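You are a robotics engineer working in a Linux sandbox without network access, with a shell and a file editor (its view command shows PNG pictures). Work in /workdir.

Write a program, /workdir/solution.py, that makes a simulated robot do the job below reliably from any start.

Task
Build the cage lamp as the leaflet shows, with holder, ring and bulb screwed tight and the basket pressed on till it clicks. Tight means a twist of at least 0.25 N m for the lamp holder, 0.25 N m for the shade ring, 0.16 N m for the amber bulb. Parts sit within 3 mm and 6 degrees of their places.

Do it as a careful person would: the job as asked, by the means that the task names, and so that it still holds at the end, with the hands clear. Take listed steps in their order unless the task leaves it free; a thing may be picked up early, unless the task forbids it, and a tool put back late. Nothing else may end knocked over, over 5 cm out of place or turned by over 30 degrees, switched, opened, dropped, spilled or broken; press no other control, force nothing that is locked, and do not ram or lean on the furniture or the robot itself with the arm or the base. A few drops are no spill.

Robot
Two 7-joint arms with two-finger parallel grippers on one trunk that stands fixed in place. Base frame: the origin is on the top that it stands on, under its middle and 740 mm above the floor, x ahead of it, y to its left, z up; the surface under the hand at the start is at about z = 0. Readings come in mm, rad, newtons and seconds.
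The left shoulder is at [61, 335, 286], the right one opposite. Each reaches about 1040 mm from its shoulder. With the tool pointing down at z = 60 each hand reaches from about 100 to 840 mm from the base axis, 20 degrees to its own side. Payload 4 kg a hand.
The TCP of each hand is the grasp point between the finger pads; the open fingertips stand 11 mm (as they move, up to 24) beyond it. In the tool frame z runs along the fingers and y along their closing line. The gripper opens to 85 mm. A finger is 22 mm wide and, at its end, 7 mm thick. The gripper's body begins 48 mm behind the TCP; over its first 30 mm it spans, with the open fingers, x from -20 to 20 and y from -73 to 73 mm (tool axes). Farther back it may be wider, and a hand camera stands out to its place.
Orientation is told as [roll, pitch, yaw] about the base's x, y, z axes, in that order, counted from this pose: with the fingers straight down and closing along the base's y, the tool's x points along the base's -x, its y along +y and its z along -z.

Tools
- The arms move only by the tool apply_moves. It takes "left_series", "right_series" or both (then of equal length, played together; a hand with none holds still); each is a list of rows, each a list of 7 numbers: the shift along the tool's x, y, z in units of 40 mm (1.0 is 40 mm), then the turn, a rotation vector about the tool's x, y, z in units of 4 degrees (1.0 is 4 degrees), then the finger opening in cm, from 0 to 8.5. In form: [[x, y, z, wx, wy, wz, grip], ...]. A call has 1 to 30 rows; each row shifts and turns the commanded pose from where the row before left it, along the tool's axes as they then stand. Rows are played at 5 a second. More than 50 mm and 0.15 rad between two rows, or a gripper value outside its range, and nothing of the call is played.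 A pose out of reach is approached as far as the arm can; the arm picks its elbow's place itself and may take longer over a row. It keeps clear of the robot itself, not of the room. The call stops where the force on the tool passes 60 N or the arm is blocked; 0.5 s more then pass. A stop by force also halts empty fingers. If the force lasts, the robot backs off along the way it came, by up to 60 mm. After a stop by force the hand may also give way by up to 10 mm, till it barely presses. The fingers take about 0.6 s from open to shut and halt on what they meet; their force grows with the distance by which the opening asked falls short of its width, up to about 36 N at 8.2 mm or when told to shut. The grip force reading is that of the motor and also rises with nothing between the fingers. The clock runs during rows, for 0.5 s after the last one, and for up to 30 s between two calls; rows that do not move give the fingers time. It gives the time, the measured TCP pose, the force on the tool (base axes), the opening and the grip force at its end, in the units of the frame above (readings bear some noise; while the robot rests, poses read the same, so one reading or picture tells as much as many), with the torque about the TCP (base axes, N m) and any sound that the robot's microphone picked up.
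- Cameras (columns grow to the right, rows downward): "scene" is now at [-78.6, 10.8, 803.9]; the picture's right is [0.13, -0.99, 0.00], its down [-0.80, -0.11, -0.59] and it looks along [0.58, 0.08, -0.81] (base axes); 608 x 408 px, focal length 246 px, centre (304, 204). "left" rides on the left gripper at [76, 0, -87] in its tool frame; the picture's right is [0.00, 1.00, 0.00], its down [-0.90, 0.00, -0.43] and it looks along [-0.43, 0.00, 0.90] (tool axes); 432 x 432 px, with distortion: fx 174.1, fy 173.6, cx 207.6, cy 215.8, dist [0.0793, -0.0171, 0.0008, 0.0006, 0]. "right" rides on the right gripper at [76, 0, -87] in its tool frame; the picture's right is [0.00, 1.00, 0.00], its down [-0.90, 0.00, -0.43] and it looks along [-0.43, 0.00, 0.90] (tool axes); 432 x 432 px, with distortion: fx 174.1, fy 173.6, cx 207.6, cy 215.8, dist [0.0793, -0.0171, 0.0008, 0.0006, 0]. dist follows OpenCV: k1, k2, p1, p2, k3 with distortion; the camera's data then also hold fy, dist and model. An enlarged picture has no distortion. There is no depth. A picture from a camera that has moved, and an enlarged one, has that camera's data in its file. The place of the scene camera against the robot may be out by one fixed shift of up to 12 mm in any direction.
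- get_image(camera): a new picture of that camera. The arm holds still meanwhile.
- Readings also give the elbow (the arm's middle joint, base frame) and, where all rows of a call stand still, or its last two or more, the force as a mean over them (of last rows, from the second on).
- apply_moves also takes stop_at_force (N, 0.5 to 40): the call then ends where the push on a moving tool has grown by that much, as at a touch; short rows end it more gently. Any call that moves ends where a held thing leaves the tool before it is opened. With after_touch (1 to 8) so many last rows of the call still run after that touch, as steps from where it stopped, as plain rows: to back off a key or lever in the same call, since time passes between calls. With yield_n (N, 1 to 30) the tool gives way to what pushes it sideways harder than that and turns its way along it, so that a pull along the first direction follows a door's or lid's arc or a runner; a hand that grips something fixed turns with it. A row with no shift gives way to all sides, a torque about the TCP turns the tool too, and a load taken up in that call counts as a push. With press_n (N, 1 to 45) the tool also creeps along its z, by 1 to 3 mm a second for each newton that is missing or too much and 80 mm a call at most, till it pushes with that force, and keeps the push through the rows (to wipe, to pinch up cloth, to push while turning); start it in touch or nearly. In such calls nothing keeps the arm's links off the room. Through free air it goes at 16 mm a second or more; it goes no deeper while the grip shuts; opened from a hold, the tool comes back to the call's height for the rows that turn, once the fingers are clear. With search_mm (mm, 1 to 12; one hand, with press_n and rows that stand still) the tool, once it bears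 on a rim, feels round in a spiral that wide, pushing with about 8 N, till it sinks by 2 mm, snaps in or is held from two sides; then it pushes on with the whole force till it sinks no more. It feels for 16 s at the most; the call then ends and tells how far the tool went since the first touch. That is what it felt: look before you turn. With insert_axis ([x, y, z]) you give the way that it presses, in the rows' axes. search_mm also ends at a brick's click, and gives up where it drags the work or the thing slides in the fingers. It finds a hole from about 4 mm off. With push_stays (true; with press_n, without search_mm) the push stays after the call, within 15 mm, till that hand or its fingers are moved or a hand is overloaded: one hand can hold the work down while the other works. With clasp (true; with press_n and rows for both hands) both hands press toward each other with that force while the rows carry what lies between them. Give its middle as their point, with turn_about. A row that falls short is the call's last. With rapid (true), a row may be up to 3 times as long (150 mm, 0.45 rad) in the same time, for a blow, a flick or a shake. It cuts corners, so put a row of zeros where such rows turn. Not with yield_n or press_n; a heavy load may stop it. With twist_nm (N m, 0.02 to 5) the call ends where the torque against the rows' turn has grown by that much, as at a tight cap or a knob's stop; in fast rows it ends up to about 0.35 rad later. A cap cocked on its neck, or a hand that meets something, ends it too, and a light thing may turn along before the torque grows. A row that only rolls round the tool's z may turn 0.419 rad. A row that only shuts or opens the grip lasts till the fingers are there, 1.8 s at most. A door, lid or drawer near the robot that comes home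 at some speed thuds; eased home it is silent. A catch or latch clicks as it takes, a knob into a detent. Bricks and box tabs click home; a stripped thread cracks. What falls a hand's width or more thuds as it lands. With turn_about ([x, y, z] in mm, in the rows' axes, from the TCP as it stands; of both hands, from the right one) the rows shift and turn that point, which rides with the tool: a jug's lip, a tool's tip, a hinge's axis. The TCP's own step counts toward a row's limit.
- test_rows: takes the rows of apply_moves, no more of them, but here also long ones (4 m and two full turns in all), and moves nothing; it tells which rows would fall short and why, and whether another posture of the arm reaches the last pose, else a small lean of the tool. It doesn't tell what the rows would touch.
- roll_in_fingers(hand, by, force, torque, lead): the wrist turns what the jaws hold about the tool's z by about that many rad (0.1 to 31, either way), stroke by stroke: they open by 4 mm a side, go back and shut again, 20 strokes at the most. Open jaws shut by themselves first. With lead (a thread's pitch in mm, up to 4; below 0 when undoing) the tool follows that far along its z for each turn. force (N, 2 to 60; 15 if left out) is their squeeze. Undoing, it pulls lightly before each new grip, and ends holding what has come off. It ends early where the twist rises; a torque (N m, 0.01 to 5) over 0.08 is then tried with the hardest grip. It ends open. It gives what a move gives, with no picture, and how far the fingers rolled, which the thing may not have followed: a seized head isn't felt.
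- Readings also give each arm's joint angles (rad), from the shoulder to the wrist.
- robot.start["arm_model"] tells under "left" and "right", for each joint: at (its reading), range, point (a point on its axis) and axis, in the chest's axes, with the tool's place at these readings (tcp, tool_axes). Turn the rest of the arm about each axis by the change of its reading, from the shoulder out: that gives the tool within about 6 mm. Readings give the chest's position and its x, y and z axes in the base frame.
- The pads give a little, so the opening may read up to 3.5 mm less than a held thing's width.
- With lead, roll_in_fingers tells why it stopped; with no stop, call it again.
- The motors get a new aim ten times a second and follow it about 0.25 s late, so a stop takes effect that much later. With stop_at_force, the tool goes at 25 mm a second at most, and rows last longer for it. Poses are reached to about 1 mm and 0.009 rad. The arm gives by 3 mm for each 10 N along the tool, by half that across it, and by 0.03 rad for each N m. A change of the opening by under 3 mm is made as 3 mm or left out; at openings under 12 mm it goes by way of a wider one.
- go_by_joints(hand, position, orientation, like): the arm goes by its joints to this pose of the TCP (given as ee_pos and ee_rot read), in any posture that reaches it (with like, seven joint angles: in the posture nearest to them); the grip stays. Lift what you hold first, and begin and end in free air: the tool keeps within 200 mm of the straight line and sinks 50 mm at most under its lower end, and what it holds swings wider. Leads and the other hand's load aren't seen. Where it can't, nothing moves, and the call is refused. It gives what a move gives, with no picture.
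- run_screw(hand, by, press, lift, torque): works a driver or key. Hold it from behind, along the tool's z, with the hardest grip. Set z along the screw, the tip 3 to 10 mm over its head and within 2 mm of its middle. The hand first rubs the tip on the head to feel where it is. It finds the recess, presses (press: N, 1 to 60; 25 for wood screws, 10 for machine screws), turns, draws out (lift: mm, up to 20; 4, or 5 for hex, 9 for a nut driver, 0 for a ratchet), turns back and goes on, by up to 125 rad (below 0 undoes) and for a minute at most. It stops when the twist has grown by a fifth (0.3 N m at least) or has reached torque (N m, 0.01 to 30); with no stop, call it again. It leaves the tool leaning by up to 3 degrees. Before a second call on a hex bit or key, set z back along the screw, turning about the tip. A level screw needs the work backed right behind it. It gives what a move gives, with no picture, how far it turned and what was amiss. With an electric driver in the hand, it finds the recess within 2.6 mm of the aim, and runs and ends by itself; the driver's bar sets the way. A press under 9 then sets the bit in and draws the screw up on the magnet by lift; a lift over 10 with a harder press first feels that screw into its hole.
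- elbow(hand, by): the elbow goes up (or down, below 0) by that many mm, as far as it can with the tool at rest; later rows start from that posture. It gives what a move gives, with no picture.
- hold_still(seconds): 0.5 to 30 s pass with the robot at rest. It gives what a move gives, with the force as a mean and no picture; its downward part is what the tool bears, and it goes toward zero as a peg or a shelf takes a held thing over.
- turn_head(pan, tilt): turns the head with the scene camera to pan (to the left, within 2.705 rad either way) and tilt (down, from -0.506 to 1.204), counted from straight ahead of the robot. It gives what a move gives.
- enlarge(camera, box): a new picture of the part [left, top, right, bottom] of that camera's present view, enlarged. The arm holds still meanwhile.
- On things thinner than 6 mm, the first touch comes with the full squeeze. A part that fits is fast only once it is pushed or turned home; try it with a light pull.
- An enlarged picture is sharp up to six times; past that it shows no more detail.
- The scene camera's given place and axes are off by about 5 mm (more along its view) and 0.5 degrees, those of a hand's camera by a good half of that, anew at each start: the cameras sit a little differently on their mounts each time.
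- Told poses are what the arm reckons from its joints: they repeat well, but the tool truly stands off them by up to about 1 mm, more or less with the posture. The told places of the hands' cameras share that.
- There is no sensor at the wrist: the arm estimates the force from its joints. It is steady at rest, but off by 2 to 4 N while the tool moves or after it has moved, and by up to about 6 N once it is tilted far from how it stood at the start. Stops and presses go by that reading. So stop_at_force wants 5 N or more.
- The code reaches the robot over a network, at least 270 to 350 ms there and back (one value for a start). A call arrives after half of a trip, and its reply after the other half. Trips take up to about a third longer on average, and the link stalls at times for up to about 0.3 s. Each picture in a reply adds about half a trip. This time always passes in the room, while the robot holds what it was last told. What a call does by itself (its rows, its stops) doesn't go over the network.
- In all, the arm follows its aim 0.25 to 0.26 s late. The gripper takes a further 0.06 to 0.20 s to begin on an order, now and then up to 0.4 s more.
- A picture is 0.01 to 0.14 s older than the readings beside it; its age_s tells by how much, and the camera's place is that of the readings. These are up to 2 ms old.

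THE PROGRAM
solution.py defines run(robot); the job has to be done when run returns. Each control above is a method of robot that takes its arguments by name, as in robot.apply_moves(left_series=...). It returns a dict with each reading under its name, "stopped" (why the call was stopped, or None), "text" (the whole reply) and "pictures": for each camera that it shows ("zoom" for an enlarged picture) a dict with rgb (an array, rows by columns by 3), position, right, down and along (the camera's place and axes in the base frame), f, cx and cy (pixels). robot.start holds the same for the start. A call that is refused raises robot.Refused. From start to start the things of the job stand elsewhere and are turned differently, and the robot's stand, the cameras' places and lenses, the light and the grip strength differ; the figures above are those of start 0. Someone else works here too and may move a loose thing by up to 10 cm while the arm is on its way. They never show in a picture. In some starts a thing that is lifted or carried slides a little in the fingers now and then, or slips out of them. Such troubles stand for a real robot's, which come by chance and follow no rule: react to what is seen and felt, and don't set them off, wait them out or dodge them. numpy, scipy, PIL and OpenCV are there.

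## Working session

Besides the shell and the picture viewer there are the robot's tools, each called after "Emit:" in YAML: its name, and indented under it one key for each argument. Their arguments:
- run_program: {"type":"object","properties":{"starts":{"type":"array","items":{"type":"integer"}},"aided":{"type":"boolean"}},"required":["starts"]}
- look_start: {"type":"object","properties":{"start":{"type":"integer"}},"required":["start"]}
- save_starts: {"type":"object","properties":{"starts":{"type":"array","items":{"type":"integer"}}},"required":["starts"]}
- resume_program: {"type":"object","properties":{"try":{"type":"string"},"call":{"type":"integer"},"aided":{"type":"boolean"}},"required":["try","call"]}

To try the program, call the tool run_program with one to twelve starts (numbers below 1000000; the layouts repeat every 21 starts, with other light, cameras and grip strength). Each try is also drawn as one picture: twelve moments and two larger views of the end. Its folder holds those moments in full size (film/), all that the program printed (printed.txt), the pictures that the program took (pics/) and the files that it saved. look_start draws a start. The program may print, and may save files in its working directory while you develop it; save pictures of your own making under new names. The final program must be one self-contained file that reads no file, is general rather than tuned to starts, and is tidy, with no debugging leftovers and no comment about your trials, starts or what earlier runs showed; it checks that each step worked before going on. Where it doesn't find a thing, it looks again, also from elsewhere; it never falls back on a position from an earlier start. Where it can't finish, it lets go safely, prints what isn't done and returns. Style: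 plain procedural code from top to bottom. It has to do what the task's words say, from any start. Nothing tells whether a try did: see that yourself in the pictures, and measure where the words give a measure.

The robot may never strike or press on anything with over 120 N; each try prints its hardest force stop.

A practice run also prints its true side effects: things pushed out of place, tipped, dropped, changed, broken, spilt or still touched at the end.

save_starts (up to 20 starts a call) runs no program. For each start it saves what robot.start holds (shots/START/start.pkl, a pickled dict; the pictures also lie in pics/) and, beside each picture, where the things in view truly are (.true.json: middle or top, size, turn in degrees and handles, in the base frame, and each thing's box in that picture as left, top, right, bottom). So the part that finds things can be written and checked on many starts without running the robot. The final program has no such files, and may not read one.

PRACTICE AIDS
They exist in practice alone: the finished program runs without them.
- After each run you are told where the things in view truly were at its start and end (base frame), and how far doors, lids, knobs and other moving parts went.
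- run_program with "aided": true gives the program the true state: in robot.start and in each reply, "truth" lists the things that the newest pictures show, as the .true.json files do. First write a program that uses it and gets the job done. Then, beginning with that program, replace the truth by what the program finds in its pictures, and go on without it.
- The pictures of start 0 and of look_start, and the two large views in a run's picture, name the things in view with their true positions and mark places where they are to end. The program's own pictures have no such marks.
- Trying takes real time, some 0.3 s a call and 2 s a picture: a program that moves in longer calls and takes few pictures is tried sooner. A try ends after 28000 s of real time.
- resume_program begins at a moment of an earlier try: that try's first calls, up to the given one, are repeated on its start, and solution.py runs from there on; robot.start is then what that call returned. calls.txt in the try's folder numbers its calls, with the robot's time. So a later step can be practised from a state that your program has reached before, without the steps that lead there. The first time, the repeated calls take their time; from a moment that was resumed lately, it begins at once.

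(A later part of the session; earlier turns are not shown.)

Emit:
run_program:
  starts: [183,178,187,172,175,181,182,173,177,179,180,174]
  aided: true

```text
start 183: the program ran to its end; ended at 924 s after 491 calls; force stops 0; side effects: none; picture: runs/029_start183/film.png
truly, at the start (base frame, mm): lamp base middle [506.0, -57.0, 45.0], turned -10.0 degrees; brass stem middle [629.0, -276.0, 27.0], turned -96.0 degrees; holder cup middle [426.0, -203.0, 19.0], turned -125.0 degrees; cage crown middle [441.0, -407.0, 30.0], turned -156.0 degrees; lamp holder middle [612.0, -445.0, 38.0], turned -23.0 degrees; shade ring middle [490.0, 135.0, 16.0], turned 73.0 degrees; amber bulb middle [678.0, 212.0, 32.0], turned -19.0 degrees; cage basket middle [490.0, 314.0, 61.0], turned 1.0 degrees; lamp bulb board middle [520.0, 202.0, 14.0], turned 88.0 degrees; lamp stem board middle [510.0, -328.0, 11.0], turned 90.0 degrees; cage lamp leaflet middle [188.0, -21.0, 133.0], turned 88.0 degrees
truly, at the end (base frame, mm): lamp base middle [508.0, -56.0, 45.0], turned -10.0 degrees; brass stem middle [508.0, -55.0, 60.0], turned -78.0 degrees; holder cup middle [508.0, -55.0, 89.0], turned -121.0 degrees; cage crown middle [508.0, -55.0, 133.0], turned -132.0 degrees; lamp holder middle [508.0, -56.0, 111.0], turned 4.0 degrees; shade ring middle [508.0, -56.0, 121.0], turned 32.0 degrees; amber bulb middle [508.0, -56.0, 168.0], turned -41.0 degrees; cage basket middle [508.0, -55.0, 200.0], turned -70.0 degrees
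The lamp is built.

start 178: the program ran to its end; ended at 962 s after 511 calls; force stops 0; side effects: none; picture: runs/029_start178/film.png
truly, at the start (base frame, mm): lamp base middle [439.0, 36.0, 45.0], turned -120.0 degrees; brass stem middle [475.0, -223.0, 27.0], turned -48.0 degrees; holder cup middle [425.0, -185.0, 21.0], turned 101.0 degrees; cage crown middle [273.0, -139.0, 30.0], turned 46.0 degrees; lamp holder middle [342.0, -343.0, 38.0], turned -168.0 degrees; shade ring middle [707.0, 63.0, 16.0], turned -99.0 degrees; amber bulb middle [896.0, 197.0, 32.0], turned 94.0 degrees; cage basket middle [669.0, 244.0, 61.0], turned 50.0 degrees; cage lamp leaflet middle [295.0, 234.0, 133.0], turned 49.0 degrees; lamp stem board middle [313.0, -177.0, 11.0], turned 46.0 degrees; lamp bulb board middle [711.0, 209.0, 14.0], turned 50.0 degrees
truly, at the end (base frame, mm): lamp base middle [439.0, 37.0, 45.0], turned -120.0 degrees; brass stem middle [440.0, 36.0, 60.0], turned -34.0 degrees; holder cup middle [439.0, 36.0, 89.0], turned 99.0 degrees; cage crown middle [439.0, 37.0, 133.0], turned -1.0 degrees; lamp holder middle [439.0, 37.0, 111.0], turned 164.0 degrees; shade ring middle [439.0, 37.0, 121.0], turned 179.0 degrees; amber bulb middle [439.0, 37.0, 168.0], turned 61.0 degrees; cage basket middle [439.0, 37.0, 200.0], turned -2.0 degrees; cage lamp leaflet middle [295.0, 234.0, 133.0], turned 49.0 degrees
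The lamp is built.

start 187: the program ran to its end; ended at 1054 s after 540 calls; force stops 0; side effects: none; picture: runs/029_start187/film.png
truly, at the start (base frame, mm): lamp base middle [529.0, -73.0, 45.0], turned 69.0 degrees; brass stem middle [654.0, -269.0, 27.0], turned 141.0 degrees; holder cup middle [649.0, -334.0, 21.0], turned 86.0 degrees; cage crown middle [453.0, -455.0, 30.0], turned -171.0 degrees; lamp holder middle [639.0, -198.0, 27.0], turned 140.0 degrees; shade ring middle [677.0, 140.0, 13.0], turned -111.0 degrees; amber bulb middle [614.0, 300.0, 32.0], turned -133.0 degrees; cage basket middle [437.0, 293.0, 61.0], turned -1.0 degrees; lamp bulb board middle [511.0, 202.0, 14.0], turned 85.0 degrees; lamp stem board middle [498.0, -357.0, 11.0], turned 88.0 degrees; cage lamp leaflet middle [189.0, 1.0, 133.0], turned 89.0 degrees
truly, at the end (base frame, mm): lamp base middle [530.0, -74.0, 45.0], turned 69.0 degrees; brass stem middle [530.0, -75.0, 60.0], turned 179.0 degrees; holder cup middle [530.0, -74.0, 89.0], turned 139.0 degrees; cage crown middle [529.0, -74.0, 133.0], turned -115.0 degrees; lamp holder middle [530.0, -74.0, 111.0], turned 149.0 degrees; shade ring middle [530.0, -74.0, 121.0], turned -61.0 degrees; amber bulb middle [530.0, -74.0, 168.0], turned -112.0 degrees; cage basket middle [529.0, -74.0, 200.0], turned 6.0 degrees
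The lamp is built.

start 172: the program ran to its end; ended at 985 s after 510 calls; force stops 0; side effects: none; picture: runs/029_start172/film.png
truly, at the start (base frame, mm): lamp base middle [512.0, 31.0, 45.0], turned -50.0 degrees; brass stem middle [557.0, -93.0, 10.0], turned -2.0 degrees; holder cup middle [627.0, -216.0, 21.0], turned 166.0 degrees; cage crown middle [462.0, -274.0, 30.0], turned 71.0 degrees; lamp holder middle [652.0, -342.0, 38.0], turned 127.0 degrees; shade ring middle [638.0, 242.0, 16.0], turned -82.0 degrees; amber bulb middle [644.0, 397.0, 32.0], turned 32.0 degrees; cage basket middle [437.0, 370.0, 61.0], turned -20.0 degrees; lamp stem board middle [505.0, -241.0, 11.0], turned 87.0 degrees; cage lamp leaflet middle [194.0, 36.0, 133.0], turned 90.0 degrees; lamp bulb board middle [492.0, 304.0, 14.0], turned 87.0 degrees
truly, at the end (base frame, mm): lamp base middle [513.0, 33.0, 45.0], turned -51.0 degrees; brass stem middle [513.0, 32.0, 60.0], turned -40.0 degrees; holder cup middle [512.0, 33.0, 89.0], turned -145.0 degrees; cage crown middle [513.0, 33.0, 133.0], turned 130.0 degrees; lamp holder middle [513.0, 33.0, 111.0], turned 123.0 degrees; shade ring middle [513.0, 33.0, 121.0], turned -113.0 degrees; amber bulb middle [513.0, 33.0, 168.0], turned -175.0 degrees; cage basket middle [513.0, 33.0, 200.0], turned -50.0 degrees
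The lamp is built.

start 175: the program ran to its end; ended at 1042 s after 536 calls; force stops 0; side effects: none; picture: runs/029_start175/film.png
truly, at the start (base frame, mm): lamp base middle [472.0, 48.0, 45.0], turned -57.0 degrees; brass stem middle [507.0, -262.0, 10.0], turned 44.0 degrees; holder cup middle [405.0, -259.0, 21.0], turned 42.0 degrees; cage crown middle [320.0, -127.0, 30.0], turned 36.0 degrees; lamp holder middle [356.0, -335.0, 38.0], turned 155.0 degrees; shade ring middle [709.0, 26.0, 13.0], turned -76.0 degrees; amber bulb middle [850.0, 212.0, 32.0], turned 155.0 degrees; cage basket middle [665.0, 202.0, 61.0], turned 127.0 degrees; lamp stem board middle [320.0, -181.0, 11.0], turned 42.0 degrees
truly, at the end (base frame, mm): lamp base middle [472.0, 49.0, 45.0], turned -57.0 degrees; holder cup middle [473.0, 50.0, 89.0], turned 20.0 degrees; cage crown middle [472.0, 50.0, 133.0], turned 4.0 degrees; lamp holder middle [472.0, 49.0, 111.0], turned -123.0 degrees; shade ring middle [472.0, 49.0, 121.0], turned -57.0 degrees; amber bulb middle [472.0, 49.0, 168.0], turned -141.0 degrees; cage basket middle [472.0, 50.0, 200.0], turned 123.0 degrees; cage lamp leaflet middle [280.0, 208.0, 133.0], turned 45.0 degrees
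The lamp is built.

start 181: the program ran to its end; ended at 1113 s after 587 calls; force stops 0; side effects: none; picture: runs/029_start181/film.png
truly, at the start (base frame, mm): lamp base middle [506.0, 15.0, 45.0], turned 84.0 degrees; brass stem middle [429.0, -80.0, 10.0], turned 177.0 degrees; holder cup middle [670.0, -131.0, 21.0], turned -8.0 degrees; cage crown middle [447.0, -225.0, 30.0], turned 85.0 degrees; lamp holder middle [638.0, -317.0, 38.0], turned -177.0 degrees; shade ring middle [654.0, 197.0, 16.0], turned -75.0 degrees; amber bulb middle [648.0, 337.0, 32.0], turned -172.0 degrees; cage basket middle [457.0, 244.0, 61.0], turned 91.0 degrees; cage lamp leaflet middle [203.0, 31.0, 133.0], turned 91.0 degrees; lamp stem board middle [502.0, -230.0, 11.0], turned 85.0 degrees; lamp bulb board middle [508.0, 285.0, 14.0], turned 97.0 degrees
truly, at the end (base frame, mm): lamp base middle [506.0, 15.0, 45.0], turned 84.0 degrees; brass stem middle [507.0, 15.0, 60.0], turned 67.0 degrees; holder cup middle [506.0, 14.0, 89.0], turned -14.0 degrees; cage crown middle [505.0, 16.0, 133.0], turned 82.0 degrees; lamp holder middle [506.0, 15.0, 111.0], turned -180.0 degrees; shade ring middle [506.0, 15.0, 121.0], turned -132.0 degrees; amber bulb middle [506.0, 15.0, 168.0], turned 100.0 degrees; cage basket middle [505.0, 16.0, 200.0], turned 21.0 degrees
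Trying again, as the cup slipped out of the fingers.
Trying again, as the bulb would not go on.
The lamp is built.

start 182: the program ran to its end; ended at 917 s after 493 calls; force stops 0; side effects: none; picture: runs/029_start182/film.png
truly, at the start (base frame, mm): lamp base middle [529.0, 29.0, 45.0], turned 85.0 degrees; brass stem middle [633.0, -201.0, 27.0], turned -154.0 degrees; holder cup middle [413.0, -128.0, 18.0], turned -125.0 degrees; cage crown middle [473.0, -310.0, 30.0], turned -34.0 degrees; lamp holder middle [667.0, -296.0, 38.0], turned -65.0 degrees; shade ring middle [619.0, 186.0, 16.0], turned 156.0 degrees; amber bulb middle [673.0, 278.0, 32.0], turned 58.0 degrees; cage basket middle [491.0, 380.0, 61.0], turned -167.0 degrees; cage lamp leaflet middle [200.0, 59.0, 133.0], turned 93.0 degrees; lamp bulb board middle [527.0, 308.0, 14.0], turned 85.0 degrees; lamp stem board middle [516.0, -245.0, 11.0], turned 97.0 degrees
truly, at the end (base frame, mm): lamp base middle [529.0, 30.0, 45.0], turned 82.0 degrees; brass stem middle [528.0, 30.0, 60.0], turned -117.0 degrees; holder cup middle [529.0, 30.0, 89.0], turned -169.0 degrees; cage crown middle [529.0, 32.0, 133.0], turned 22.0 degrees; lamp holder middle [529.0, 30.0, 111.0], turned -46.0 degrees; shade ring middle [529.0, 30.0, 121.0], turned 128.0 degrees; amber bulb middle [529.0, 30.0, 168.0], turned 81.0 degrees; cage basket middle [529.0, 32.0, 200.0], turned 142.0 degrees
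The lamp is built.

start 173: the program ran to its end; ended at 882 s after 482 calls; force stops 0; side effects: none; picture: runs/029_start173/film.png
truly, at the start (base frame, mm): lamp base middle [491.0, 42.0, 45.0], turned -38.0 degrees; brass stem middle [370.0, -116.0, 27.0], turned -124.0 degrees; holder cup middle [465.0, -153.0, 21.0], turned 116.0 degrees; cage crown middle [242.0, -194.0, 30.0], turned -69.0 degrees; lamp holder middle [455.0, -270.0, 38.0], turned -70.0 degrees; shade ring middle [727.0, 28.0, 14.0], turned -113.0 degrees; amber bulb middle [785.0, 170.0, 32.0], turned -159.0 degrees; cage basket middle [666.0, 250.0, 61.0], turned 135.0 degrees; cage lamp leaflet middle [288.0, 233.0, 133.0], turned 51.0 degrees; lamp stem board middle [351.0, -171.0, 11.0], turned 39.0 degrees; lamp bulb board middle [714.0, 191.0, 14.0], turned 56.0 degrees
truly, at the end (base frame, mm): lamp base middle [492.0, 43.0, 45.0], turned -39.0 degrees; brass stem middle [493.0, 43.0, 60.0], turned -172.0 degrees; holder cup middle [493.0, 43.0, 89.0], turned 105.0 degrees; cage crown middle [492.0, 45.0, 133.0], turned -163.0 degrees; lamp holder middle [492.0, 43.0, 111.0], turned -20.0 degrees; shade ring middle [492.0, 43.0, 121.0], turned -85.0 degrees; amber bulb middle [492.0, 43.0, 168.0], turned 25.0 degrees; cage basket middle [492.0, 45.0, 200.0], turned 80.0 degrees; cage lamp leaflet middle [288.0, 233.0, 133.0], turned 51.0 degrees
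Trying again, as the crown slipped out of the fingers.
The lamp is built.

start 177: the program ran to its end; ended at 910 s after 487 calls; force stops 0; side effects: none; picture: runs/029_start177/film.png
truly, at the start (base frame, mm): lamp base middle [490.0, -7.0, 45.0], turned 84.0 degrees; brass stem middle [568.0, -167.0, 27.0], turned -139.0 degrees; holder cup middle [637.0, -126.0, 19.0], turned -106.0 degrees; cage crown middle [445.0, -320.0, 30.0], turned -158.0 degrees; lamp holder middle [635.0, -357.0, 38.0], turned -167.0 degrees; shade ring middle [646.0, 263.0, 16.0], turned -27.0 degrees; amber bulb middle [456.0, 174.0, 22.0], turned -47.0 degrees; cage basket middle [450.0, 378.0, 61.0], turned 95.0 degrees; lamp stem board middle [509.0, -275.0, 11.0], turned 100.0 degrees; cage lamp leaflet middle [203.0, -4.0, 133.0], turned 90.0 degrees; lamp bulb board middle [532.0, 337.0, 14.0], turned 96.0 degrees
truly, at the end (base frame, mm): lamp base middle [490.0, -8.0, 45.0], turned 82.0 degrees; brass stem middle [490.0, -7.0, 60.0], turned -134.0 degrees; holder cup middle [490.0, -7.0, 89.0], turned -110.0 degrees; cage crown middle [491.0, -7.0, 133.0], turned -158.0 degrees; lamp holder middle [490.0, -8.0, 111.0], turned -175.0 degrees; shade ring middle [490.0, -8.0, 121.0], turned -65.0 degrees; amber bulb middle [490.0, -8.0, 168.0], turned 102.0 degrees; cage basket middle [491.0, -7.0, 200.0], turned 21.0 degrees
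The lamp is built.

start 179: the program ran to its end; ended at 976 s after 559 calls; force stops 0; side effects: none; picture: runs/029_start179/film.png
truly, at the start (base frame, mm): lamp base middle [474.0, 24.0, 45.0], turned -106.0 degrees; brass stem middle [639.0, -120.0, 27.0], turned 34.0 degrees; holder cup middle [664.0, -212.0, 18.0], turned -50.0 degrees; cage crown middle [442.0, -277.0, 30.0], turned -95.0 degrees; lamp holder middle [625.0, -325.0, 38.0], turned 119.0 degrees; shade ring middle [586.0, 234.0, 16.0], turned 95.0 degrees; amber bulb middle [598.0, 331.0, 32.0], turned 127.0 degrees; cage basket middle [449.0, 291.0, 61.0], turned 93.0 degrees; lamp stem board middle [496.0, -245.0, 11.0], turned 98.0 degrees; lamp bulb board middle [504.0, 293.0, 14.0], turned 93.0 degrees; cage lamp leaflet middle [186.0, -42.0, 133.0], turned 92.0 degrees
truly, at the end (base frame, mm): lamp base middle [476.0, 24.0, 45.0], turned -106.0 degrees; brass stem middle [476.0, 24.0, 60.0], turned 46.0 degrees; holder cup middle [476.0, 24.0, 89.0], turned -56.0 degrees; cage crown middle [475.0, 25.0, 133.0], turned -45.0 degrees; lamp holder middle [476.0, 24.0, 111.0], turned 121.0 degrees; shade ring middle [476.0, 24.0, 121.0], turned 42.0 degrees; amber bulb middle [476.0, 24.0, 168.0], turned 112.0 degrees; cage basket middle [475.0, 25.0, 200.0], turned 14.0 degrees
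The lamp is built.

start 180: the program ran to its end; ended at 1019 s after 527 calls; force stops 0; side effects: none; picture: runs/029_start180/film.png
truly, at the start (base frame, mm): lamp base middle [538.0, 1.0, 45.0], turned 43.0 degrees; brass stem middle [489.0, -152.0, 27.0], turned -85.0 degrees; holder cup middle [428.0, -244.0, 21.0], turned 45.0 degrees; cage crown middle [301.0, -131.0, 30.0], turned 45.0 degrees; lamp holder middle [352.0, -281.0, 38.0], turned -59.0 degrees; shade ring middle [730.0, 34.0, 16.0], turned 35.0 degrees; amber bulb middle [918.0, 147.0, 22.0], turned -144.0 degrees; cage basket middle [734.0, 312.0, 61.0], turned 171.0 degrees; cage lamp leaflet middle [259.0, 204.0, 133.0], turned 52.0 degrees; lamp stem board middle [339.0, -170.0, 11.0], turned 45.0 degrees; lamp bulb board middle [715.0, 211.0, 14.0], turned 40.0 degrees
truly, at the end (base frame, mm): lamp base middle [537.0, 2.0, 45.0], turned 44.0 degrees; brass stem middle [538.0, 3.0, 60.0], turned -103.0 degrees; holder cup middle [538.0, 2.0, 89.0], turned 26.0 degrees; cage crown middle [537.0, 3.0, 133.0], turned -17.0 degrees; lamp holder middle [537.0, 2.0, 111.0], turned -119.0 degrees; shade ring middle [537.0, 2.0, 121.0], turned 33.0 degrees; amber bulb middle [537.0, 2.0, 168.0], turned 21.0 degrees; cage basket middle [537.0, 3.0, 200.0], turned 104.0 degrees; cage lamp leaflet middle [259.0, 204.0, 133.0], turned 52.0 degrees
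The lamp is built.

start 174: the program ran to its end; ended at 1243 s after 585 calls; force stops 0; side effects: none; picture: runs/029_start174/film.png
truly, at the start (base frame, mm): lamp base middle [492.0, 22.0, 45.0], turned 93.0 degrees; brass stem middle [576.0, -82.0, 10.0], turned -1.0 degrees; holder cup middle [660.0, -257.0, 21.0], turned 30.0 degrees; cage crown middle [473.0, -297.0, 30.0], turned 95.0 degrees; lamp holder middle [617.0, -342.0, 38.0], turned -11.0 degrees; shade ring middle [680.0, 164.0, 11.0], turned -41.0 degrees; amber bulb middle [654.0, 271.0, 32.0], turned 160.0 degrees; cage basket middle [459.0, 349.0, 61.0], turned -31.0 degrees; lamp stem board middle [511.0, -228.0, 11.0], turned 90.0 degrees; lamp bulb board middle [515.0, 282.0, 14.0], turned 78.0 degrees; cage lamp leaflet middle [197.0, -47.0, 133.0], turned 93.0 degrees
truly, at the end (base frame, mm): lamp base middle [493.0, 23.0, 45.0], turned 93.0 degrees; brass stem middle [494.0, 23.0, 60.0], turned 106.0 degrees; holder cup middle [493.0, 23.0, 89.0], turned 76.0 degrees; cage crown middle [493.0, 25.0, 133.0], turned 153.0 degrees; lamp holder middle [493.0, 23.0, 111.0], turned -20.0 degrees; shade ring middle [493.0, 23.0, 121.0], turned -54.0 degrees; amber bulb middle [493.0, 23.0, 168.0], turned 28.0 degrees; cage basket middle [555.0, 347.0, 61.0], turned 60.0 degrees; lamp stem board middle [511.0, -228.0, 11.0], turned 90.0 degrees
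Trying again, as the basket slipped out of the fingers.
Trying again, as the basket is nowhere to be seen.
Trying again, as the basket is nowhere to be seen.
Trying again, as the basket is nowhere to be seen.
too many seeks
```

```bash
cd /workdir; sed -n '/> mount basket/,$p' runs/029_start174/log.txt | cut -c1-230 | head -60; echo; sed -n '/> mount bulb/,/> screw/p' runs/029_start181/log.txt | cut -c1-230 | grep -vE "^> (plan|measure)"
```

```text
> mount basket call 457
> take basket call 457
> plan_take basket call 457
= plan_take basket  left [466.7, 356.7, 119.8] z[0.0, 0.0, -1.0] w44/24 lean0
  458 t881 apply l 1 [492.8, 24.2, 289.6] [0.3, 0.1, 129.5] F [1.6, 1.7, -0.4] Mz -0.12 w 44.0 0.1  E [270.0, 242.0, 640.0]  
  459 t883 go_by l  [466.9, 356.8, 210.7] [0.1, -0.1, 179.8] F [0.9, -0.2, -0.3] Mz 0.07 w 44.0 0.0 [-0.08, 0.34, -0.02, 1.78, 0.0, 1.03, 0.07] E [199.0, 347.0, 683.0]  
> measure basket False call 461
= measure basket False  1.09 o[459.4, 348.6, 11.0] m[459.1, 348.6, 63.0] t0.3 h-152
= locate left basket R063_locate True o[459.4, 348.6, 11.0] m[459.1, 348.6, 63.0] t0.3 h-152 TRUE basket [459.0, 349.0, 61.0] y-31.0 t0
> plan_take basket call 461
= plan_take basket  left [458.7, 348.6, 126.3] z[0.01, 0.0, -1.0] w44/24 lean0
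  462 t888 go_by l  [458.7, 348.5, 216.4] [0.2, 0.4, -151.7] F [1.7, 3.7, 0.3] Mz -0.11 w 44.0 0.0 [-0.03, 0.3, 0.02, 1.8, -0.01, 1.02, -0.44] E [186.0, 340.0, 687.0]  
> measure basket False call 464
= measure basket False  1.06 o[459.2, 348.8, 10.8] m[458.9, 348.8, 62.8] t0.4 h-151
= locate left basket R064_locate True o[459.2, 348.8, 10.8] m[458.9, 348.8, 62.8] t0.4 h-151 TRUE basket [459.0, 349.0, 61.0] y-31.0 t0
> plan_take basket call 464
= plan_take basket  left [458.5, 348.7, 126.2] z[0.01, 0.0, -1.0] w44/24 lean0
  465 t892 apply l 1 [458.7, 348.4, 216.2] [0.2, 0.4, -150.7] F [1.7, 3.5, 0.8] Mz -0.01 w 44.0 0.0  E [187.0, 339.0, 687.0]  
  466 t893 apply l 3 [458.5, 348.6, 171.2] [0.2, 0.3, -150.8] F [1.2, 1.1, -1.0] Mz 0.12 w 44.0 0.1  E [212.0, 340.0, 678.0]  
  467 t896 apply l 9 [458.5, 348.7, 126.3] [0.2, 0.3, -150.8] F [2.0, 1.2, 1.7] Mz 0.26 w 44.0 0.1  E [242.0, 341.0, 665.0]  
= see_in_hand left basket R065_see_in_hand was [0.1, -0.1, 115.5] now [0.1, -0.1, 115.3] d0.0 world o[459.2, 348.9, 11.0] m[458.9, 348.8, 63.0] t0.3 h29 TRUE basket [459.0, 349.0, 61.0] y-31.0 t0
  469 t899 apply l 1 [458.6, 348.8, 126.3] [0.2, 0.4, -150.7] F [2.4, 0.8, 1.7] Mz 0.23 w 23.3 28.7  E [242.0, 341.0, 665.0]  
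  470 t901 apply l 8 [458.4, 348.7, 146.2] [0.2, 0.4, -150.8] F [2.3, 1.3, -3.3] Mz -0.03 w 22.9 29.4  E [228.0, 341.0, 672.0]  
  471 t903 apply l 5 [458.3, 348.8, 186.7] [0.2, 0.4, -150.8] F [1.2, 1.1, -2.8] Mz -0.16 w 22.9 28.6  E [202.0, 339.0, 682.0]  
= see_in_hand left basket R066_see_in_hand was [0.1, -0.1, 115.3] now [-0.1, 0.3, 122.0] d0.2 world o[459.3, 348.6, 64.7] m[459.0, 348.6, 116.7] t0.4 h29 TRUE basket [459.0, 349.0, 115.0] y-32.0 t0
> put_on left call 472
  473 t907 go_by l  [458.5, 348.9, 364.9] [0.2, 0.4, -150.8] F [3.0, 1.9, -3.6] Mz -0.12 w 22.9 28.7 [-0.02, 0.2, 0.04, 1.45, -0.01, 1.49, -0.45] E [143.0, 337.0, 698.0]  
  474 t909 go_by l  [508.7, 143.9, 371.1] [-1.1, 0.0, 174.6] F [1.3, -2.7, -0.3] Mz 0.04 w 0.0 23.5 [0.31, 0.43, -0.16, 1.11, 0.08, 1.61, -0.36] E [228.0, 282.0, 669.0] stopped (left hand): the held thing left the tool; the comman
!! put_on the basket slipped out of the fingers
> get_clear call 474
> take basket call 474
> plan_take basket call 474
= plan_take basket  left [508.8, 145.9, 115.3] z[0.0, 0.0, -1.0] w44/24 lean0
  475 t911 apply l 1 [510.8, 151.8, 371.4] [-1.3, 0.2, 175.5] F [1.5, 1.8, -0.8] Mz 0.2 w 44.4 0.1  E [228.0, 284.0, 669.0]  
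  476 t915 go_by l  [508.7, 146.2, 205.3] [-0.1, -0.2, -119.9] F [3.3, 2.3, 0.8] Mz 0.13 w 44.4 0.1 [0.31, 0.51, -0.12, 1.52, 0.06, 1.12, -1.49] E [257.0, 273.0, 653.0]  
> measure basket False call 478
= measure basket False  0.04 o[508.1, 150.2, -0.0] m[508.1, 150.2, 52.0] t0.0 h26
> measure basket True call 479
= measure basket True  0.44 o[447.3, 64.8, 88.5] m[468.5, 25.6, 115.2] t59.0 h-1
> measure basket True call 480
= measure basket True  0.34 o[465.1, 34.3, 114.9] m[427.6, 57.4, 87.3] t122.1 h-80
= locate left basket R067_locate False o[508.8, 145.9, 0.0] m[508.8, 145.9, 52.0] t0.0 h0 TRUE basket [555.0, 347.0, 61.0] y60.0 t162
> look_over basket call 480
  481 t959 apply l 1 [508.8, 146.1, 205.4] [-0.1, -0.2, -120.0] F [3.2, 2.4, 0.9] Mz 0.14 w 70.3 0.0  E [257.0, 273.0, 653.0]  
  482 t960 go_by l  [498.1, 134.7, 207.5] [-0.1, -0.1, -135.1] F [2.3, 1.4, -1.5] Mz 0.01 w 70.3 0.0 [0.3, 0.5, -0.18, 1.53, 0.09, 1.12, -1.28] E [254.0, 276.0, 655.0]  
> measure basket False call 484
= measure basket False  0.07 o[512.5, 148.2, 9.0] m[512.5, 148.2, 61.0] t0.0 h25
> measure basket True call 485
= measure basket True  0.33 o[500.5, 49.1, 65.3] m[477.3, 10.4, 91.1] t60.2 h-57
> measure basket True call 486
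= measure basket True  0.34 o[460.7, 57.3, 136.1] m[437.3, 95.5, 109.7] t120.4 h-88
= locate left basket R068_locate False o[508.8, 145.9, 0.0] m[508.8, 145.9, 52.0] t0.0 h0 TRUE basket [555.0, 347.0, 61.0] y60.0 t162
  487 t1008 go_by l  [511.1, 143.7, 256.6] [-0.1, 0.0, -45.0] F [2.1, 0.8, -0.8] Mz -0.07 w 70.3 0.0 [0.34, 0.47, -0.08, 1.41, 0.04, 1.26, -2.78] E [240.0, 272.0, 662.0]  
> measure basket False call 489
= measure basket False  0.08 o[509.6, 142.8, 0.0] m[509.6, 142.8, 52.0] t0.0 h19
> measure basket True call 490
= measure basket True  0.44 o[493.6, 16.4, 144.9] m[494.0, 14.8, 93.0] t178.2 h102
> measure basket True call 491
= measure basket True  0.20 o[545.8, 183.3, 227.8] m[576.9, 163.7, 191.1] t134.9 h146
= locate left basket R069_locate False o[508.8, 145.9, 0.0] m[508.8, 145.9, 52.0] t0.0 h0 TRUE basket [555.0, 347.0, 61.0] y60.0 t162

> mount bulb call 384
> take bulb call 384
= plan_take bulb  left [681.6, 341.8, 39.5] z[0.31, 0.12, -0.94] w65/45 lean45
  385 t742 apply l 1 [504.6, 15.5, 232.6] [0.0, 0.1, 122.9] F [-1.8, -0.6, -2.9] Mz -0.09 w 64.3 0.0  E [296.0, 238.0, 622.0]  
  386 t746 go_by l  [653.7, 331.5, 232.4] [1.3, 19.4, -155.5] F [-1.2, -0.8, -1.9] Mz 0.0 w 64.3 0.2 [0.09, 0.52, 0.04, 1.46, 0.16, 0.85, -0.57] E [270.0, 316.0, 650.0]  
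  387 t747 go_by l  [653.6, 331.1, 124.0] [0.2, 19.7, -159.0] F [-0.2, 0.5, -1.4] Mz 0.04 w 64.3 0.0 [0.1, 0.66, 0.06, 1.62, 0.19, 0.56, -0.58] E [316.0, 309.0, 619.0]  
= measure bulb False  0.58 o[740.0, 336.5, 31.6] m[691.0, 329.5, 31.6] t90.0 h-172
= measure bulb False  1.24 o[603.7, 318.0, 38.5] m[652.5, 324.2, 33.5] t95.9 h-173
= locate left bulb R061_locate True o[603.7, 318.0, 38.5] m[652.5, 324.2, 33.5] t95.9 h-173 TRUE bulb [652.0, 324.0, 32.0] y-76.0 t95
= plan_take bulb  left [673.4, 326.8, 47.5] z[-0.1, -0.01, -0.99] w65/45 lean90
  391 t758 go_by l  [683.0, 327.7, 137.1] [0.1, -6.0, -172.9] F [-0.6, 0.8, -1.5] Mz -0.21 w 64.3 0.1 [-0.0, 0.98, 0.0, 0.83, -0.02, 1.43, -0.12] E [409.0, 337.0, 520.0]  
= measure bulb False  1.23 o[604.1, 318.0, 38.3] m[652.9, 324.4, 33.1] t96.0 h-173
= locate left bulb R062_locate True o[604.1, 318.0, 38.3] m[652.9, 324.4, 33.1] t96.0 h-173 TRUE bulb [652.0, 324.0, 32.0] y-76.0 t95
= plan_take bulb  left [673.8, 327.2, 47.0] z[-0.1, -0.01, -0.99] w65/45 lean90
  394 t765 apply l 1 [682.8, 328.0, 136.8] [0.1, -5.9, -172.3] F [0.1, 1.3, -1.6] Mz -0.21 w 64.3 0.0  E [409.0, 337.0, 521.0]  
  395 t767 apply l 3 [678.5, 328.3, 91.2] [0.1, -6.0, -172.4] F [-1.0, -0.2, -1.3] Mz 0.06 w 64.3 0.0  E [416.0, 337.0, 510.0]  
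  396 t769 apply l 9 [673.4, 327.3, 47.0] [0.1, -6.0, -172.4] F [-0.4, -1.1, -0.9] Mz 0.07 w 64.3 0.1  E [424.0, 337.0, 496.0]  
= see_in_hand left bulb R063_see_in_hand was [-68.7, -0.0, 16.0] now [-68.6, -0.0, 16.3] d0.3 world o[604.1, 318.0, 38.0] m[652.9, 324.4, 33.0] t95.7 h-173 TRUE bulb [652.0, 324.0, 32.0] y-76.0 t95
  398 t772 apply l 1 [673.7, 327.3, 46.6] [0.1, -5.9, -172.4] F [-0.3, -1.3, -0.7] Mz 0.11 w 44.0 35.7  E [424.0, 337.0, 496.0]  
  399 t774 apply l 8 [673.9, 327.8, 67.1] [0.1, -5.9, -172.4] F [-0.9, -0.2, -2.3] Mz -0.28 w 44.0 35.6  E [419.0, 337.0, 505.0]  
  400 t776 apply l 5 [673.4, 327.7, 107.1] [0.1, -5.9, -172.4] F [-0.9, 0.7, -2.7] Mz -0.14 w 44.0 36.4  E [409.0, 337.0, 521.0]  
= see_in_hand left bulb R064_see_in_hand was [-68.6, -0.0, 16.3] now [-69.0, 0.2, 15.9] d0.3 world o[603.7, 318.2, 98.3] m[652.6, 324.6, 93.8] t95.3 h-173 TRUE bulb [652.0, 325.0, 93.0] y-76.0 t94
> put_on left call 401
  402 t779 go_by l  [673.6, 327.4, 248.9] [0.1, -6.0, -172.4] F [-1.0, 0.3, -2.8] Mz -0.09 w 44.0 35.6 [-0.0, 0.91, 0.01, 0.63, -0.02, 1.71, -0.13] E [391.0, 336.0, 545.0]  
  403 t782 go_by l  [505.0, 15.6, 249.6] [-0.1, 0.1, 150.1] F [-1.5, -0.1, -2.7] Mz -0.14 w 44.0 35.8 [0.51, 0.61, -0.19, 1.2, 0.11, 1.34, -0.17] E [273.0, 216.0, 630.0]  
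= locate_lamp left R065_locate_lamp o[505.1, 15.5, 0.0] m[505.1, 15.5, 87.2] t0.0 h84 TRUE lamp [506.0, 15.0, 45.0] y84.0 t0
  405 t784 go_by l  [504.6, 15.5, 289.7] [0.0, 0.2, 150.7] F [-0.4, -0.6, -3.5] Mz -0.12 w 44.0 36.1 [0.52, 0.59, -0.19, 1.1, 0.1, 1.45, -0.18] E [266.0, 219.0, 636.0]  
  406 t789 go_by l  [442.0, 7.9, 222.2] [41.3, 21.4, 108.8] F [-2.0, -0.4, -2.0] Mz -0.06 w 44.0 35.3 [0.13, 0.82, -0.35, 1.26, -0.46, 1.48, 1.09] E [364.0, 296.0, 575.0]  
  407 t793 go_by l  [510.7, 29.5, 289.7] [-78.5, 86.4, -9.7] F [-2.2, 0.4, -5.2] Mz 0.26 w 44.0 35.6 [-0.25, 1.04, -0.5, 1.4, -1.02, 1.51, 2.36] E [410.0, 424.0, 500.0]  
  408 t795 go_by l  [510.7, 29.6, 248.7] [17.9, 89.3, 87.1] F [-2.0, 1.0, -4.3] Mz 0.26 w 44.0 35.6 [-0.22, 1.1, -0.44, 1.41, -1.03, 1.51, 2.38] E [424.0, 416.0, 478.0]  
= see_in_hand left bulb R066_see_in_hand was [-69.0, 0.2, 15.9] now [-68.6, -0.1, 16.6] d0.1 world o[504.9, 14.9, 179.9] m[505.0, 14.9, 229.4] t0.1 h-111 TRUE bulb [504.0, 12.0, 228.0] y103.0 t4
  410 t796 apply l 1 [510.6, 29.6, 248.8] [14.6, 89.2, 83.8] F [-1.7, 1.6, -4.2] Mz 0.23 w 44.0 35.8  E [424.0, 416.0, 478.0]  
  411 t798 apply l 5 [511.2, 30.7, 213.8] [14.6, 89.3, 83.8] F [-1.0, 0.4, -3.0] Mz 0.2 w 44.0 35.3  E [436.0, 417.0, 453.0]  
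  412 t800 apply l 5 [511.5, 31.7, 204.2] [9.1, 89.1, 78.4] F [-1.2, 1.0, -2.2] Mz 0.13 w 44.0 35.9  E [439.0, 418.0, 446.0] stopped in row 5 (left hand): the force on the tool changed by as much {'stopped in row 5 (left hand)': "
  413 t802 apply l 9 [511.3, 30.6, 249.0] [13.0, 89.2, 82.2] F [-0.7, -0.2, -4.3] Mz -0.05 w 44.0 35.0  E [424.0, 420.0, 477.0]  
= see_in_hand left bulb R067_see_in_hand was [-68.6, -0.1, 16.6] now [-68.6, 0.0, 17.0] d0.1 world o[505.3, 15.6, 180.2] m[505.3, 15.5, 229.7] t0.2 h-111 TRUE bulb [505.0, 13.0, 228.0] y103.0 t4
  415 t804 apply l 1 [510.3, 29.5, 248.5] [7.1, 89.8, 76.3] F [-0.9, -0.4, -3.8] Mz 0.01 w 44.0 35.9  E [425.0, 420.0, 475.0]  
  416 t806 apply l 5 [510.0, 29.9, 213.8] [3.4, 89.8, 72.6] F [-0.4, -0.5, -3.5] Mz 0.05 w 44.0 35.9  E [437.0, 421.0, 450.0]  
  417 t808 apply l 5 [511.0, 30.7, 205.4] [-0.3, 89.6, 68.9] F [0.2, 1.4, -3.9] Mz 0.11 w 44.0 36.2  E [439.0, 422.0, 444.0] stopped in row 4 (left hand): the force on the tool changed by as much {'stopped in row 4 (left hand)': "
  418 t810 apply l 9 [509.9, 29.2, 248.6] [0.6, 89.7, 69.8] F [-1.5, -1.4, -5.0] Mz 0.01 w 44.0 35.2  E [425.0, 423.0, 474.0]  
= see_in_hand left bulb R068_see_in_hand was [-68.6, 0.0, 17.0] now [-69.1, -0.2, 16.6] d0.4 world o[504.3, 13.9, 179.4] m[504.1, 13.8, 228.9] t0.2 h-111 TRUE bulb [503.0, 11.0, 228.0] y103.0 t5
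  420 t812 apply l 1 [509.9, 29.2, 248.3] [4.8, 89.8, 74.0] F [-1.5, -1.4, -5.1] Mz -0.01 w 44.0 36.0  E [425.0, 423.0, 473.0]  
  421 t814 apply l 5 [510.4, 29.7, 214.2] [-0.2, 89.8, 69.0] F [-3.2, 0.8, -2.2] Mz 0.47 w 44.0 36.0  E [437.0, 424.0, 448.0]  
  422 t816 apply l 5 [510.5, 30.5, 205.9] [1.1, 89.6, 70.3] F [-1.8, 2.0, -3.1] Mz 0.2 w 44.0 35.8  E [439.0, 425.0, 443.0] stopped in row 4 (left hand): the force on the tool changed by as much {'stopped in row 4 (left hand)': "t
  423 t818 apply l 9 [510.5, 29.1, 248.9] [-4.0, 89.8, 65.2] F [-1.5, -1.1, -4.9] Mz 0.07 w 44.0 35.5  E [425.0, 426.0, 472.0]  
= see_in_hand left bulb R069_see_in_hand was [-69.1, -0.2, 16.6] now [-69.2, 0.1, 16.7] d0.2 world o[504.6, 13.8, 179.7] m[504.4, 13.6, 229.2] t0.3 h-111 TRUE bulb [504.0, 11.0, 228.0] y103.0 t5
  425 t820 apply l 1 [512.5, 30.3, 248.1] [139.3, 89.5, -151.5] F [-2.1, -0.9, -4.4] Mz 0.31 w 44.0 35.6  E [427.0, 427.0, 468.0]  
  426 t822 apply l 5 [511.7, 29.6, 213.5] [135.4, 89.6, -155.4] F [-1.6, 0.9, -3.9] Mz 0.24 w 44.0 35.9  E [438.0, 427.0, 443.0]  
  427 t824 apply l 5 [512.1, 30.7, 205.5] [126.6, 89.6, -164.2] F [-1.3, 0.7, -3.2] Mz 0.09 w 44.0 35.6  E [440.0, 428.0, 437.0] stopped in row 5 (left hand): the force on the tool changed by as much {'stopped in row 5 (left hand)
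  428 t826 apply l 9 [512.3, 30.0, 248.1] [137.8, 89.6, -153.0] F [-1.4, -1.1, -4.3] Mz -0.01 w 44.0 35.8  E [427.0, 430.0, 467.0]  
= see_in_hand left bulb R070_see_in_hand was [-69.2, 0.1, 16.7] now [-69.0, 0.1, 16.9] d0.0 world o[505.8, 14.0, 179.2] m[506.0, 14.1, 228.7] t0.3 h-111 TRUE bulb [505.0, 12.0, 228.0] y103.0 t5
  430 t828 apply l 1 [510.2, 31.2, 247.9] [136.9, 89.6, -153.8] F [-1.3, -1.1, -4.6] Mz 0.06 w 44.0 36.0  E [426.0, 431.0, 467.0]  
  431 t830 apply l 5 [510.1, 30.4, 213.7] [137.6, 89.5, -153.2] F [-1.4, -0.1, -3.1] Mz 0.23 w 44.0 35.9  E [437.0, 431.0, 442.0]  
  432 t831 apply l 5 [510.5, 31.0, 206.1] [137.5, 89.7, -153.3] F [-0.4, 1.0, -2.6] Mz 0.15 w 44.0 35.6  E [440.0, 432.0, 437.0] stopped in row 4 (left hand): the force on the tool changed by as much {'stopped in row 4 (left hand)
  433 t834 apply l 9 [509.8, 30.3, 247.6] [137.3, 89.6, -153.5] F [-1.6, -0.1, -5.3] Mz 0.09 w 44.0 35.6  E [426.0, 433.0, 466.0]  
= see_in_hand left bulb R071_see_in_hand was [-69.0, 0.1, 16.9] now [-69.0, -0.2, 16.7] d0.2 world o[503.6, 14.4, 178.7] m[503.7, 14.3, 228.2] t0.1 h-111 TRUE bulb [503.0, 12.0, 227.0] y103.0 t5
  435 t836 apply l 1 [511.2, 32.3, 247.3] [137.2, 89.6, -153.6] F [-1.4, -0.5, -3.7] Mz 0.16 w 44.0 34.8  E [426.0, 434.0, 465.0]  
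  436 t838 apply l 5 [510.3, 32.4, 212.7] [137.7, 89.6, -153.1] F [-1.4, -0.7, -4.1] Mz 0.03 w 44.0 35.3  E [437.0, 435.0, 440.0]  
  437 t839 apply l 5 [511.7, 32.9, 203.9] [126.5, 89.7, -164.3] F [-0.6, 1.3, -3.4] Mz 0.19 w 44.0 35.7  E [440.0, 435.0, 433.0] stopped in row 5 (left hand): the force on the tool changed by as much {'stopped in row 5 (left hand)
  438 t842 apply l 9 [510.8, 32.3, 248.1] [137.2, 89.6, -153.6] F [-2.3, 0.4, -4.6] Mz 0.29 w 44.0 35.7  E [426.0, 437.0, 464.0]  
= see_in_hand left bulb R072_see_in_hand was [-69.0, -0.2, 16.7] now [-69.0, 0.1, 16.8] d0.1 world o[504.3, 16.4, 179.2] m[504.4, 16.2, 228.7] t0.2 h-111 TRUE bulb [504.0, 14.0, 228.0] y103.0 t5
  440 t844 apply l 1 [510.8, 30.0, 247.7] [138.4, 89.6, -152.5] F [-2.5, 1.7, -3.9] Mz 0.4 w 44.0 35.8  E [426.0, 436.0, 464.0]  
  441 t846 apply l 5 [510.8, 30.1, 213.3] [139.0, 89.6, -151.8] F [-1.9, -0.3, -1.3] Mz 0.2 w 44.0 35.7  E [437.0, 436.0, 439.0]  
  442 t847 apply l 5 [511.8, 31.0, 205.0] [134.7, 89.5, -156.1] F [-1.6, 2.1, -2.3] Mz 0.15 w 44.0 35.4  E [440.0, 437.0, 432.0] stopped in row 4 (left hand): the force on the tool changed by as much {'stopped in row 4 (left hand)
  443 t850 apply l 9 [510.7, 30.0, 248.8] [157.6, 89.4, -133.2] F [-1.2, 0.1, -5.6] Mz 0.19 w 44.0 35.7  E [426.0, 439.0, 462.0]  
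!! put_on the bulb would not go on
> get_clear call 443
  444 t851 apply l 1 [510.6, 30.0, 248.7] [155.9, 89.4, -134.9] F [-1.1, 0.1, -5.6] Mz 0.2 w 44.0 35.7  E [426.0, 439.0, 462.0]  
> set_down left call 444
  445 t853 go_by l  [510.7, 30.0, 339.0] [-93.1, 81.6, -23.9] F [-0.8, -0.4, -4.5] Mz -0.04 w 44.0 35.2 [-0.31, 1.0, -0.63, 1.4, -0.99, 1.48, 2.34] E [394.0, 443.0, 515.0]  
  446 t855 go_by l  [446.5, -81.7, 260.9] [6.7, 46.2, 41.6] F [-2.1, 2.4, -2.2] Mz 0.21 w 44.0 35.7 [0.33, 0.97, -0.4, 0.83, -0.42, 1.72, 1.85] E [389.0, 225.0, 527.0]  
  447 t859 go_by l  [415.6, -192.8, 339.2] [0.3, 0.3, 45.3] F [0.7, 0.8, -3.4] Mz -0.2 w 44.0 35.7 [0.94, 0.96, -0.21, 0.24, 0.18, 1.96, 1.35] E [265.0, 56.0, 530.0]  
  448 t862 go_by l  [415.8, -193.0, 98.9] [0.1, 0.4, 40.0] F [-1.6, 1.0, -2.7] Mz 0.0 w 44.0 35.2 [0.85, 0.97, -0.28, 1.01, 0.24, 1.19, 1.34] E [293.0, 73.0, 524.0]  
  449 t865 apply l 13 [415.0, -193.5, 49.7] [0.1, 0.4, 40.0] F [-0.9, -0.9, -0.9] Mz -0.02 w 44.0 36.0 [0.85, 1.03, -0.27, 1.05, 0.26, 1.09, 1.33] E [301.0, 62.0, 503.0] stopped in row 12 (left hand): the force on the tool changed
  450 t866 apply l 1 [415.0, -193.4, 49.6] [0.1, 0.4, 40.0] F [-0.6, -0.8, -1.6] Mz -0.02 w 64.8 0.1  E [301.0, 62.0, 503.0]  
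  451 t869 apply l 7 [415.6, -192.8, 140.0] [0.1, 0.4, 40.0] F [-0.6, 1.4, -3.0] Mz -0.08 w 64.8 0.0  E [287.0, 80.0, 537.0]  
> take bulb call 451
= plan_take bulb  left [410.5, -196.9, 42.0] z[0.38, 0.32, -0.87] w65/45 lean60
> look_over bulb call 451
  452 t872 apply l 1 [415.6, -192.7, 139.7] [0.1, 0.4, 40.0] F [-0.7, 1.2, -2.8] Mz -0.04 w 70.1 0.1  E [287.0, 80.0, 537.0]  
  453 t874 go_by l  [440.9, -169.8, 187.4] [-0.2, 0.1, 45.0] F [-0.5, -0.1, -2.3] Mz -0.21 w 70.1 0.0 [0.81, 0.88, -0.29, 0.91, 0.22, 1.38, 1.32] E [288.0, 101.0, 555.0]  
= measure bulb False  1.33 o[469.2, -147.9, 22.1] m[431.9, -179.3, 30.8] t79.8 h-140
= locate left bulb R073_locate True o[469.2, -147.9, 22.1] m[431.9, -179.3, 30.8] t79.8 h-140 TRUE bulb [432.0, -179.0, 30.0] y114.0 t79
= plan_take bulb  left [414.3, -194.0, 44.7] z[0.26, 0.22, -0.94] w65/45 lean60
  456 t883 apply l 1 [440.6, -169.9, 188.3] [-0.2, 0.0, 45.0] F [-0.9, 0.0, -1.7] Mz -0.21 w 64.8 0.0  E [288.0, 100.0, 555.0]  
  457 t884 go_by l  [390.7, -213.7, 129.1] [0.0, -19.7, 40.1] F [-0.9, 1.6, -0.9] Mz -0.11 w 64.8 0.0 [1.11, 1.03, -0.2, 0.82, 0.49, 1.44, 1.12] E [225.0, 10.0, 504.0]  
= measure bulb False  1.18 o[468.9, -148.3, 21.4] m[431.7, -179.5, 30.7] t79.2 h-140
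= locate left bulb R074_locate True o[468.9, -148.3, 21.4] m[431.7, -179.5, 30.7] t79.2 h-140 TRUE bulb [432.0, -179.0, 30.0] y114.0 t79
= plan_take bulb  left [414.2, -194.2, 44.8] z[0.25, 0.21, -0.94] w65/45 lean60
  460 t893 apply l 1 [392.2, -213.4, 129.6] [0.3, -19.2, 40.0] F [-1.3, 1.7, -2.4] Mz -0.03 w 64.8 0.0  E [227.0, 10.0, 503.0]  
  461 t895 apply l 3 [403.0, -203.1, 86.9] [0.4, -19.3, 40.0] F [0.0, -0.7, -1.1] Mz -0.01 w 64.8 0.1  E [238.0, 9.0, 493.0]  
  462 t897 apply l 9 [414.9, -194.2, 44.7] [0.3, -19.2, 40.0] F [-1.7, 0.6, -1.5] Mz 0.02 w 64.8 0.2  E [249.0, 6.0, 477.0]  
= see_in_hand left bulb R075_see_in_hand was [-59.3, 0.3, 45.3] now [-59.9, 0.4, 45.4] d0.3 world o[469.2, -147.8, 21.5] m[432.0, -179.1, 30.6] t79.4 h-140 TRUE bulb [432.0, -179.0, 30.0] y114.0 t79
  464 t900 apply l 1 [414.3, -194.0, 45.1] [0.0, -19.1, 40.1] F [-0.5, 1.1, 0.0] Mz 0.03 w 44.0 35.8  E [248.0, 7.0, 479.0]  
  465 t902 apply l 8 [414.0, -194.0, 64.4] [0.0, -19.0, 40.1] F [-1.1, 0.6, -3.9] Mz -0.17 w 44.0 36.0  E [247.0, 12.0, 488.0]  
  466 t904 apply l 5 [414.5, -194.2, 104.8] [0.0, -19.0, 40.1] F [-0.8, 1.0, -4.3] Mz -0.15 w 44.0 35.5  E [242.0, 21.0, 505.0]  
= see_in_hand left bulb R076_see_in_hand was [-59.9, 0.4, 45.4] now [-59.6, -0.4, 46.1] d0.1 world o[469.4, -148.5, 80.6] m[432.1, -179.7, 89.9] t79.2 h-139 TRUE bulb [433.0, -179.0, 89.0] y115.0 t79
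> put_on left call 467
  468 t907 go_by l  [414.3, -194.1, 294.6] [-4.3, -18.7, 53.5] F [-0.1, -0.6, -3.3] Mz -0.02 w 44.0 35.8 [1.1, 0.96, -0.16, 0.44, 0.46, 1.84, 1.13] E [221.0, 27.0, 529.0]  
  469 t910 go_by l  [455.5, -67.5, 231.0] [11.0, 21.5, 50.0] F [-1.9, -0.3, -1.9] Mz -0.05 w 44.0 35.8 [0.48, 0.85, -0.3, 0.91, -0.15, 1.6, 1.61] E [342.0, 189.0, 564.0]  
  470 t913 go_by l  [508.5, 25.1, 294.2] [-7.6, 60.0, 60.1] F [-3.1, 0.4, -4.0] Mz 0.21 w 44.0 35.6 [-0.13, 0.76, -0.42, 1.37, -0.77, 1.36, 2.09] E [345.0, 374.0, 593.0]  
  471 t914 go_by l  [508.4, 24.9, 253.9] [0.2, 60.2, 69.0] F [-1.5, 1.1, -3.4] Mz 0.18 w 44.0 35.7 [-0.11, 0.81, -0.38, 1.41, -0.78, 1.31, 2.1] E [359.0, 370.0, 579.0]  
= see_in_hand left bulb R077_see_in_hand was [-59.6, -0.4, 46.1] now [-58.8, -0.1, 46.3] d0.0 world o[504.4, 14.6, 179.9] m[504.4, 14.7, 229.4] t0.0 h-111 TRUE bulb [504.0, 15.0, 228.0] y103.0 t0
= locate_lamp left R078_locate_lamp o[505.6, 16.1, -0.0] m[505.6, 16.1, 87.2] t0.0 h84 TRUE lamp [506.0, 15.0, 45.0] y84.0 t0
  474 t917 apply l 1 [509.5, 26.3, 254.0] [0.2, 60.1, 68.9] F [-1.5, 0.7, -3.8] Mz 0.11 w 44.0 35.1  E [360.0, 370.0, 578.0]  
  475 t919 apply l 5 [509.3, 26.0, 218.9] [0.2, 60.2, 69.0] F [-1.8, 0.4, -1.6] Mz 0.14 w 44.0 36.2  E [375.0, 372.0, 562.0]  
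  476 t921 apply l 5 [509.6, 25.7, 204.8] [0.1, 60.1, 68.8] F [-2.4, -0.1, -1.3] Mz 0.13 w 44.0 35.8  E [381.0, 373.0, 555.0] stopped in row 5 (left hand): the force on the tool changed by as much {'stopped in row 5 (left hand)': 
= put_on 65.0 underside 130.8
  477 t922 apply l 1 [509.4, 26.6, 204.8] [0.1, 60.1, 68.8] F [-2.6, 0.0, -2.1] Mz 0.03 w 64.8 0.1  E [381.0, 374.0, 555.0]  
  478 t924 apply l 7 [537.4, 100.2, 250.0] [0.0, 60.1, 68.8] F [-1.9, -1.0, -3.6] Mz 0.05 w 64.8 0.0  E [368.0, 407.0, 562.0]  
  479 t926 go_by l  [537.3, 100.3, 299.2] [-8.7, 59.4, 58.8] F [-1.4, -2.1, -3.4] Mz -0.19 w 64.8 0.0 [-0.24, 0.8, -0.4, 1.25, -0.7, 1.52, 2.11] E [351.0, 407.0, 580.0]  
  480 t929 go_by l  [505.4, 15.9, 298.2] [0.0, -0.1, 14.9] F [-2.2, -0.1, -3.5] Mz 0.02 w 64.8 0.0 [0.48, 0.6, -0.26, 1.07, 0.15, 1.48, 2.17] E [272.0, 225.0, 634.0]  
= locate_lamp left  o[505.1, 15.4, 0.0] m[505.1, 15.4, 87.2] t0.0 h81 TRUE lamp [506.0, 15.0, 45.0] y84.0 t0
= see_on_lamp left bulb 129.5 R079_see_on_lamp True 0.79 o[503.9, 14.9, 129.3] m[505.1, 15.1, 178.7] t1.3 h81 TRUE bulb [506.0, 15.0, 179.0] y103.0 t0 TRUE lamp [506.0, 15.0, 45.0] y84.0 t0
> screw bulb call 482
```

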